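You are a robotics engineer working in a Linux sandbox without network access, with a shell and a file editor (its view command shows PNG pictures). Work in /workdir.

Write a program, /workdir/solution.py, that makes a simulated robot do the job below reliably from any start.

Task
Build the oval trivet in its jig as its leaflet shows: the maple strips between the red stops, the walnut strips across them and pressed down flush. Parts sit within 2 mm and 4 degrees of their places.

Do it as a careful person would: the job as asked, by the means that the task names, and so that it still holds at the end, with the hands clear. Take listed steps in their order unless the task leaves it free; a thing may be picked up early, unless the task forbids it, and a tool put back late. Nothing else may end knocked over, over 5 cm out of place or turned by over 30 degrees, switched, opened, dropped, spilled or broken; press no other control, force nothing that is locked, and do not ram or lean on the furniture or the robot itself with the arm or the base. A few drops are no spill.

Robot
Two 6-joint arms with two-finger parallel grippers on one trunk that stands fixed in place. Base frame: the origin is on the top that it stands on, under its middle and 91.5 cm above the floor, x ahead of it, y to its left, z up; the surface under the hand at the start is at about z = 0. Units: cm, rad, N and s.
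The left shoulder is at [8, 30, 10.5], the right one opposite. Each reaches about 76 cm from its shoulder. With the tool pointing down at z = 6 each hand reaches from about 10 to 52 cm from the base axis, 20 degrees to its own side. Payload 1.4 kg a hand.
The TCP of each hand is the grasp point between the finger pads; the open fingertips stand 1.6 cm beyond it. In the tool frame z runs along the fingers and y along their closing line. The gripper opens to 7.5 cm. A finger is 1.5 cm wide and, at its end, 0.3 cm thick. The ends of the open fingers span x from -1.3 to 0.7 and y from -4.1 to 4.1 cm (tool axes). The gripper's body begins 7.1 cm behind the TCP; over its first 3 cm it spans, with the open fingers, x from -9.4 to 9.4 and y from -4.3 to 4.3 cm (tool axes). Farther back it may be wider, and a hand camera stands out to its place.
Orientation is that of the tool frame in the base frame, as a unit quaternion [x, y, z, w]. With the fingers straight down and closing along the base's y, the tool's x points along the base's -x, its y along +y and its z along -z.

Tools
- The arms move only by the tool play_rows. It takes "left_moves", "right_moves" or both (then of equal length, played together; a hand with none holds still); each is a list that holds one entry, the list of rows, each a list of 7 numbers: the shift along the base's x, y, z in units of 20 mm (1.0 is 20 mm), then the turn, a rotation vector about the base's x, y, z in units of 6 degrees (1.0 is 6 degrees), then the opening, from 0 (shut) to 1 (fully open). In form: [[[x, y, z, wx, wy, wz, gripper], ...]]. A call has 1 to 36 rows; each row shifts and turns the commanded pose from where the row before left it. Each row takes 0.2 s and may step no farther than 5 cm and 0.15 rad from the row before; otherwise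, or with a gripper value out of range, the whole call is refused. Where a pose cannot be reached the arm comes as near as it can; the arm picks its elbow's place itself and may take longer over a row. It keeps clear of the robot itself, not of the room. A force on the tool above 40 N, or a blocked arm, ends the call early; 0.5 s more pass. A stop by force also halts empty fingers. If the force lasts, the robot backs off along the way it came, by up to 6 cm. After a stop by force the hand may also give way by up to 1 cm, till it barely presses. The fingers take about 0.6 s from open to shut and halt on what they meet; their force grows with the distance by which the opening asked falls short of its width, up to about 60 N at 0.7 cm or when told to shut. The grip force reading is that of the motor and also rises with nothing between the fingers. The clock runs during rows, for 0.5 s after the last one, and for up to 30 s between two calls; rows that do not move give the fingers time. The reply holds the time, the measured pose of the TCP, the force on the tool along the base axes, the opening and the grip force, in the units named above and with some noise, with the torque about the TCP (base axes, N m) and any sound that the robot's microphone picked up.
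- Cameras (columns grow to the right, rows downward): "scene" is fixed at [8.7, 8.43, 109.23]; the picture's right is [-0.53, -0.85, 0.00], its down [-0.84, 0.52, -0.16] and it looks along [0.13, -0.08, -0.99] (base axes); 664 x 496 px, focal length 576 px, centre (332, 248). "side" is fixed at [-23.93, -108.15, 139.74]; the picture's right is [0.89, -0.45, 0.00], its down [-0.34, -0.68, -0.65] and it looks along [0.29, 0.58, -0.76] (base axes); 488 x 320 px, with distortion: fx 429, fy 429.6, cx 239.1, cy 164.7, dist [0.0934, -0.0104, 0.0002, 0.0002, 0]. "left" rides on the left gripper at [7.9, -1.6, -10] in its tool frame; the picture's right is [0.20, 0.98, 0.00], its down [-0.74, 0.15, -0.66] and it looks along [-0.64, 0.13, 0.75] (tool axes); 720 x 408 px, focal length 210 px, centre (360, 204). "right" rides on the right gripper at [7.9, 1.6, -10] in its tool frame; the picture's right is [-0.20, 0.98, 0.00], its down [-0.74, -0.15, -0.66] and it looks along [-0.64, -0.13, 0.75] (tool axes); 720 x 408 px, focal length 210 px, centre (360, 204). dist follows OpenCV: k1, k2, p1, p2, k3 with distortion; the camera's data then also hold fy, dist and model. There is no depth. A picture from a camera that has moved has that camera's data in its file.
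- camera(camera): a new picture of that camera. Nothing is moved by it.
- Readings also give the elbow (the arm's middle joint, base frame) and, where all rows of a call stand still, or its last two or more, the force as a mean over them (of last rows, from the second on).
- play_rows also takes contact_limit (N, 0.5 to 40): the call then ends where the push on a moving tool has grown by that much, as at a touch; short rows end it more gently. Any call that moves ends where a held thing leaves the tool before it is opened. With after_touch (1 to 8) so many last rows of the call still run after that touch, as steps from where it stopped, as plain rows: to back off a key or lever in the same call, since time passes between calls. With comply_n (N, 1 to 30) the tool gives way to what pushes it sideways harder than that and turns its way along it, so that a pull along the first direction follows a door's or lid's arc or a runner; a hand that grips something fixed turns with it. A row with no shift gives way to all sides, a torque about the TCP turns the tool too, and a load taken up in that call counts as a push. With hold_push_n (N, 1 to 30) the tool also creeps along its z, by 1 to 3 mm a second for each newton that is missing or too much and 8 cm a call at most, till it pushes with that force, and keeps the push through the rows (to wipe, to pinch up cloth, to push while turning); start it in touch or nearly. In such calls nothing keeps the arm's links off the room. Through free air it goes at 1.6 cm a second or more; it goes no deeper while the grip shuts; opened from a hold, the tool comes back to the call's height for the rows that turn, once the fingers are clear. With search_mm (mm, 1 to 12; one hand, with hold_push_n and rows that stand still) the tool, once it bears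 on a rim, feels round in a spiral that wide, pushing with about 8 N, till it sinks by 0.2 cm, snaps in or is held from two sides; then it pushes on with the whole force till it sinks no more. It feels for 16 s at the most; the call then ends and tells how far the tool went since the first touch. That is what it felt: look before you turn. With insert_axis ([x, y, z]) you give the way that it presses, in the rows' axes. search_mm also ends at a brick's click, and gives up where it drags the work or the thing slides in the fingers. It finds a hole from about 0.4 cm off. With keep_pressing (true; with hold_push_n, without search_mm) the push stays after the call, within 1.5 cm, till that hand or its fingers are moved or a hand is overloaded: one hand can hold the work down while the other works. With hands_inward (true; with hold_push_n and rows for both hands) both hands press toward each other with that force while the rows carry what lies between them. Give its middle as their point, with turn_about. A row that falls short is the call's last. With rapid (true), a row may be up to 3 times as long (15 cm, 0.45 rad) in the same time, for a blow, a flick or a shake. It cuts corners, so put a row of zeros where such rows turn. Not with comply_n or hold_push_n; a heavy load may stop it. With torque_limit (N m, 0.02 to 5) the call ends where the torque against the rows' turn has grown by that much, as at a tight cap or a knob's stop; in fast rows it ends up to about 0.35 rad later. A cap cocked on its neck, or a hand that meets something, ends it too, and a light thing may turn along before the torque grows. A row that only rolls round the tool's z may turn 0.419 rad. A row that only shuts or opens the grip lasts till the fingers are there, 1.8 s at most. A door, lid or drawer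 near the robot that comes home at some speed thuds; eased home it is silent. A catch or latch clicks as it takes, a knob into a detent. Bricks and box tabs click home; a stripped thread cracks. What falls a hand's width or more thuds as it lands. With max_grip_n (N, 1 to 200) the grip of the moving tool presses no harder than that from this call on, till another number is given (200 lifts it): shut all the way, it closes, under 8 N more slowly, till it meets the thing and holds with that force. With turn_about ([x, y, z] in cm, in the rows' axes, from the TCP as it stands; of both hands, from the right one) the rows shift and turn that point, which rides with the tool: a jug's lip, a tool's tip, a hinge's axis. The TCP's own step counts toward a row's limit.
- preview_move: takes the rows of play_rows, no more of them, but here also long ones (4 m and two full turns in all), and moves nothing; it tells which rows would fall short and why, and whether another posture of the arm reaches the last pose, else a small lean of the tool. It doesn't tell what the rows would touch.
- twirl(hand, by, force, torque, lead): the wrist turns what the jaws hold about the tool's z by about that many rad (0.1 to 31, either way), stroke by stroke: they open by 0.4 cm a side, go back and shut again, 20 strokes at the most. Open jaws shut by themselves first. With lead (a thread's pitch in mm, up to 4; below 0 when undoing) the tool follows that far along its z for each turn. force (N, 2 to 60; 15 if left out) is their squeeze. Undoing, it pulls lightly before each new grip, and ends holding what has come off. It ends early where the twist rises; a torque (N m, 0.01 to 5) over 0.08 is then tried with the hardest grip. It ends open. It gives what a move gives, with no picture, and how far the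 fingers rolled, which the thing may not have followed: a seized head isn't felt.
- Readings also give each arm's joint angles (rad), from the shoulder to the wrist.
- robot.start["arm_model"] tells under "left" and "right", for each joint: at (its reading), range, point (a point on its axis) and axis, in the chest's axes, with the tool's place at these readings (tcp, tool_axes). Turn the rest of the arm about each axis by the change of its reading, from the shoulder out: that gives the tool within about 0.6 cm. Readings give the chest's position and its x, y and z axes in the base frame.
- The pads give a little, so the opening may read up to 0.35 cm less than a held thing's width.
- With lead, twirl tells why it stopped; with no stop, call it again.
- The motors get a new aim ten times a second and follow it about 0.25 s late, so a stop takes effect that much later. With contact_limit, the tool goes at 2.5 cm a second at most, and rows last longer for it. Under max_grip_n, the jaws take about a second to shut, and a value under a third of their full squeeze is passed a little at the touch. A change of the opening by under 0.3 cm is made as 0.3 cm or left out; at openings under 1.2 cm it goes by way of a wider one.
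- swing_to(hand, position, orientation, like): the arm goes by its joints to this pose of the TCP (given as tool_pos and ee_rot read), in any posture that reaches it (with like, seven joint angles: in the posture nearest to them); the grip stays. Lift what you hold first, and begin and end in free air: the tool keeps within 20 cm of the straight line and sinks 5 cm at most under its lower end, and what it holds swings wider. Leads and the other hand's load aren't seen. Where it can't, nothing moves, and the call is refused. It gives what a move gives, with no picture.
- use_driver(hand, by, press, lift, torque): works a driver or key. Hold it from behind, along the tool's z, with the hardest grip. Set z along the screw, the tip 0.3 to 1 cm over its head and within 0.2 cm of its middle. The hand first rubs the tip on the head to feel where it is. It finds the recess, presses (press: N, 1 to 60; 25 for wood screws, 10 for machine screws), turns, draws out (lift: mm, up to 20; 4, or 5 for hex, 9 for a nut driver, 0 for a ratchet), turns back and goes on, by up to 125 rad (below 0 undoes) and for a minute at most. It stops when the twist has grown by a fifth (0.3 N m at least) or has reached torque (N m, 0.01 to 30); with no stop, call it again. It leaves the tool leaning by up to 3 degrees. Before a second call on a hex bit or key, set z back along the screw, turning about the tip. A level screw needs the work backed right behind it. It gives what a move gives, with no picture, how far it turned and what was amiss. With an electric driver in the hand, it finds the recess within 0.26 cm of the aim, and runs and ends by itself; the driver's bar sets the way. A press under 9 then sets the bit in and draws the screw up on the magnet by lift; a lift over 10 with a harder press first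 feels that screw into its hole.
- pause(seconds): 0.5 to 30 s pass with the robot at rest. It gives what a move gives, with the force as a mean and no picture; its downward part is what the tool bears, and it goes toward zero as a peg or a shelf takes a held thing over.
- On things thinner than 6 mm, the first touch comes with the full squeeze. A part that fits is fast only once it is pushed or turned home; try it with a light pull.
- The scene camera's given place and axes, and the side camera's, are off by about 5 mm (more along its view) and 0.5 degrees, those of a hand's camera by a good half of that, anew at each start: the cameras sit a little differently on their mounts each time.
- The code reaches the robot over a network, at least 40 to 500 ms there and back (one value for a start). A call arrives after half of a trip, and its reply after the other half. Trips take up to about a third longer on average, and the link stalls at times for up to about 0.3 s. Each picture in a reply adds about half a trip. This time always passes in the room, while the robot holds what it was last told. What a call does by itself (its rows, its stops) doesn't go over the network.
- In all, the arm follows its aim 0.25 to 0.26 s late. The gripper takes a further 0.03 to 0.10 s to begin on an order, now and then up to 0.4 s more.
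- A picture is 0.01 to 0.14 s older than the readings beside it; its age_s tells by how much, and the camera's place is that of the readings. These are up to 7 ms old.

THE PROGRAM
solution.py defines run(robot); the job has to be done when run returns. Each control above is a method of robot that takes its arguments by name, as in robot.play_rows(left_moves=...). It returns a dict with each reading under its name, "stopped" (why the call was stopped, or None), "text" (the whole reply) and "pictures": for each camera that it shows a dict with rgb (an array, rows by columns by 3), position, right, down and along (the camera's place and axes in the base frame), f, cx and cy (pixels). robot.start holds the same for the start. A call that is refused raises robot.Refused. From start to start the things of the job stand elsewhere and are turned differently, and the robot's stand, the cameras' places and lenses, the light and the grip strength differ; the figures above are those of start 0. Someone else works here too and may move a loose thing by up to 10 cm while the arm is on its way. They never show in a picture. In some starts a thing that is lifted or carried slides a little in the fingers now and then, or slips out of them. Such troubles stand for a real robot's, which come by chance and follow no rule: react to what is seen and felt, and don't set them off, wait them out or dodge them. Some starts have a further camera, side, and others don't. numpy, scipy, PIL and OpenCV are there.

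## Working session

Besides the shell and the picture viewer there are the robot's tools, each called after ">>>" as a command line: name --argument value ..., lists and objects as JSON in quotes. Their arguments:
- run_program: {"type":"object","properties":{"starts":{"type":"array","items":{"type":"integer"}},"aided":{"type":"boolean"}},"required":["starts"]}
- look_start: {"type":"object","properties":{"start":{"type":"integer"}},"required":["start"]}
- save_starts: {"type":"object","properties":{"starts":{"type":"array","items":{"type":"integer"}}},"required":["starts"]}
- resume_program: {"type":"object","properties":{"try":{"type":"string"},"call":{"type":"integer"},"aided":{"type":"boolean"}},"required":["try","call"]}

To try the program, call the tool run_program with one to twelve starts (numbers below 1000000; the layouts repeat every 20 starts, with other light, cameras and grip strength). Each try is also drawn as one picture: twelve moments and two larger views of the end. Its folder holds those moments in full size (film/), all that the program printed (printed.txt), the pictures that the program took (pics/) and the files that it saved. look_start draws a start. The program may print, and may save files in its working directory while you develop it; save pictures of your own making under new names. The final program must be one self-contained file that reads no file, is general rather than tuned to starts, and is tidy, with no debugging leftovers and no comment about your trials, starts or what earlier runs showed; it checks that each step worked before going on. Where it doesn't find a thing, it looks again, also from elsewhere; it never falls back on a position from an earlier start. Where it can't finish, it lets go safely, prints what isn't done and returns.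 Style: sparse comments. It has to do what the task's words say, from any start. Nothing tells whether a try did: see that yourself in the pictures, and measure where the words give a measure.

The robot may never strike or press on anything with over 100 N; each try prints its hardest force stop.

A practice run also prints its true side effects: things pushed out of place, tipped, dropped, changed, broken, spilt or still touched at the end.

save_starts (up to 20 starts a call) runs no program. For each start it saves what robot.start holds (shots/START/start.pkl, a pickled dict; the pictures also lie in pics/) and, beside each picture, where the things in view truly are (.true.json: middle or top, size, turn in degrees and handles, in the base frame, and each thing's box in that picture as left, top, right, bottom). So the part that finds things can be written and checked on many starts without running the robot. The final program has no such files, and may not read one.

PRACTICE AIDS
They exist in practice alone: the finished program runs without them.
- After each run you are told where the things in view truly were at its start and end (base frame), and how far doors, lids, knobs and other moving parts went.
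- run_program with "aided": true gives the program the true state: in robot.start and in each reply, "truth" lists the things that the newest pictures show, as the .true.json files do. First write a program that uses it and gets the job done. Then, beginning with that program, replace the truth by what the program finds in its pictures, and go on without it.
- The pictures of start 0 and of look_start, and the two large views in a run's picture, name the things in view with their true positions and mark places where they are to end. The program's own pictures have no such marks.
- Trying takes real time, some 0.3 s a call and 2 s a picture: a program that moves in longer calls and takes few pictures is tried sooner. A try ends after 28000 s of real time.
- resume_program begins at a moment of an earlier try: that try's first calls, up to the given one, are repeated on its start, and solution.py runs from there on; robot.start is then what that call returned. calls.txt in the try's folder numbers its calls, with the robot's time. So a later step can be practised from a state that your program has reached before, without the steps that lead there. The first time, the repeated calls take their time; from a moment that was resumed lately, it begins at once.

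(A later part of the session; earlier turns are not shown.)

View /workdir/runs/035_start628/film.png

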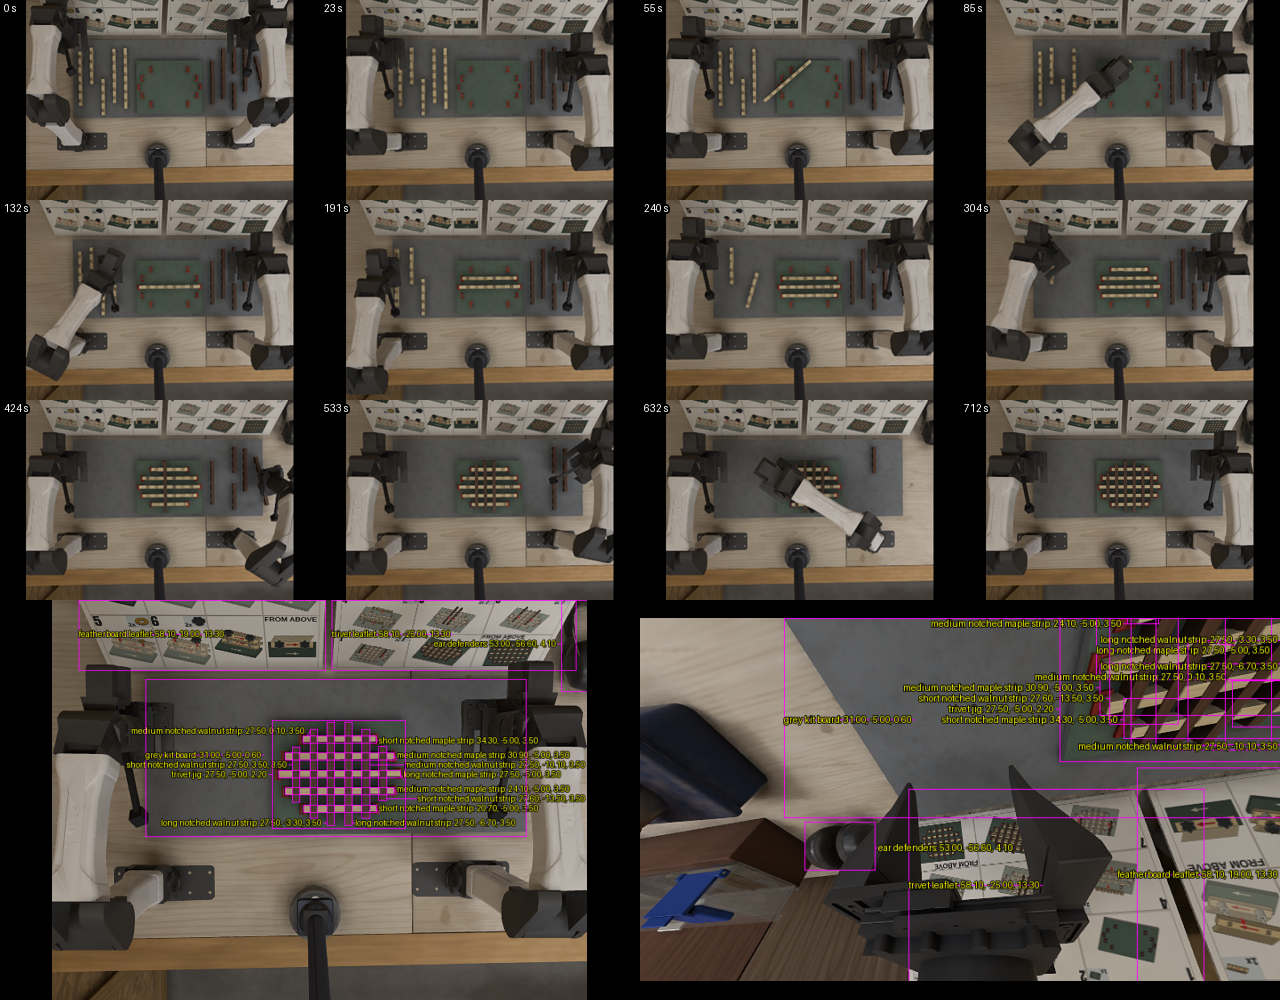

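```bash
cd /workdir && md5sum solution.py runs/035_start620/solution.py runs/036_start639/solution.py; grep -H . runs/035_*/printed.txt runs/036_*/printed.txt | cut -c1-125; grep -cE "open\(|pickle|truth|np\.load|imread|imwrite|#dev" solution.py
```

```text
b8236e2d37a65f34593cc1380540a4a7  solution.py
b8236e2d37a65f34593cc1380540a4a7  runs/035_start620/solution.py
b8236e2d37a65f34593cc1380540a4a7  runs/036_start639/solution.py
runs/035_start620/printed.txt:Looking again: the strip has moved
runs/035_start623/printed.txt:Looking again: stopped in row 8 (right hand): the held thing left the tool; the commanded pose 
runs/035_start628/printed.txt:Looking again: stopped in row 16 (left hand): the held thing left the tool; the commanded pose 
runs/035_start628/printed.txt:Looking again: stopped in row 10 (left hand): the held thing left the tool; the commanded pose 
runs/035_start629/printed.txt:Looking again: the strip has moved
runs/036_start633/printed.txt:Looking again: the strip is not where it was seen
runs/036_start638/printed.txt:Looking again: the strip has moved
0
```

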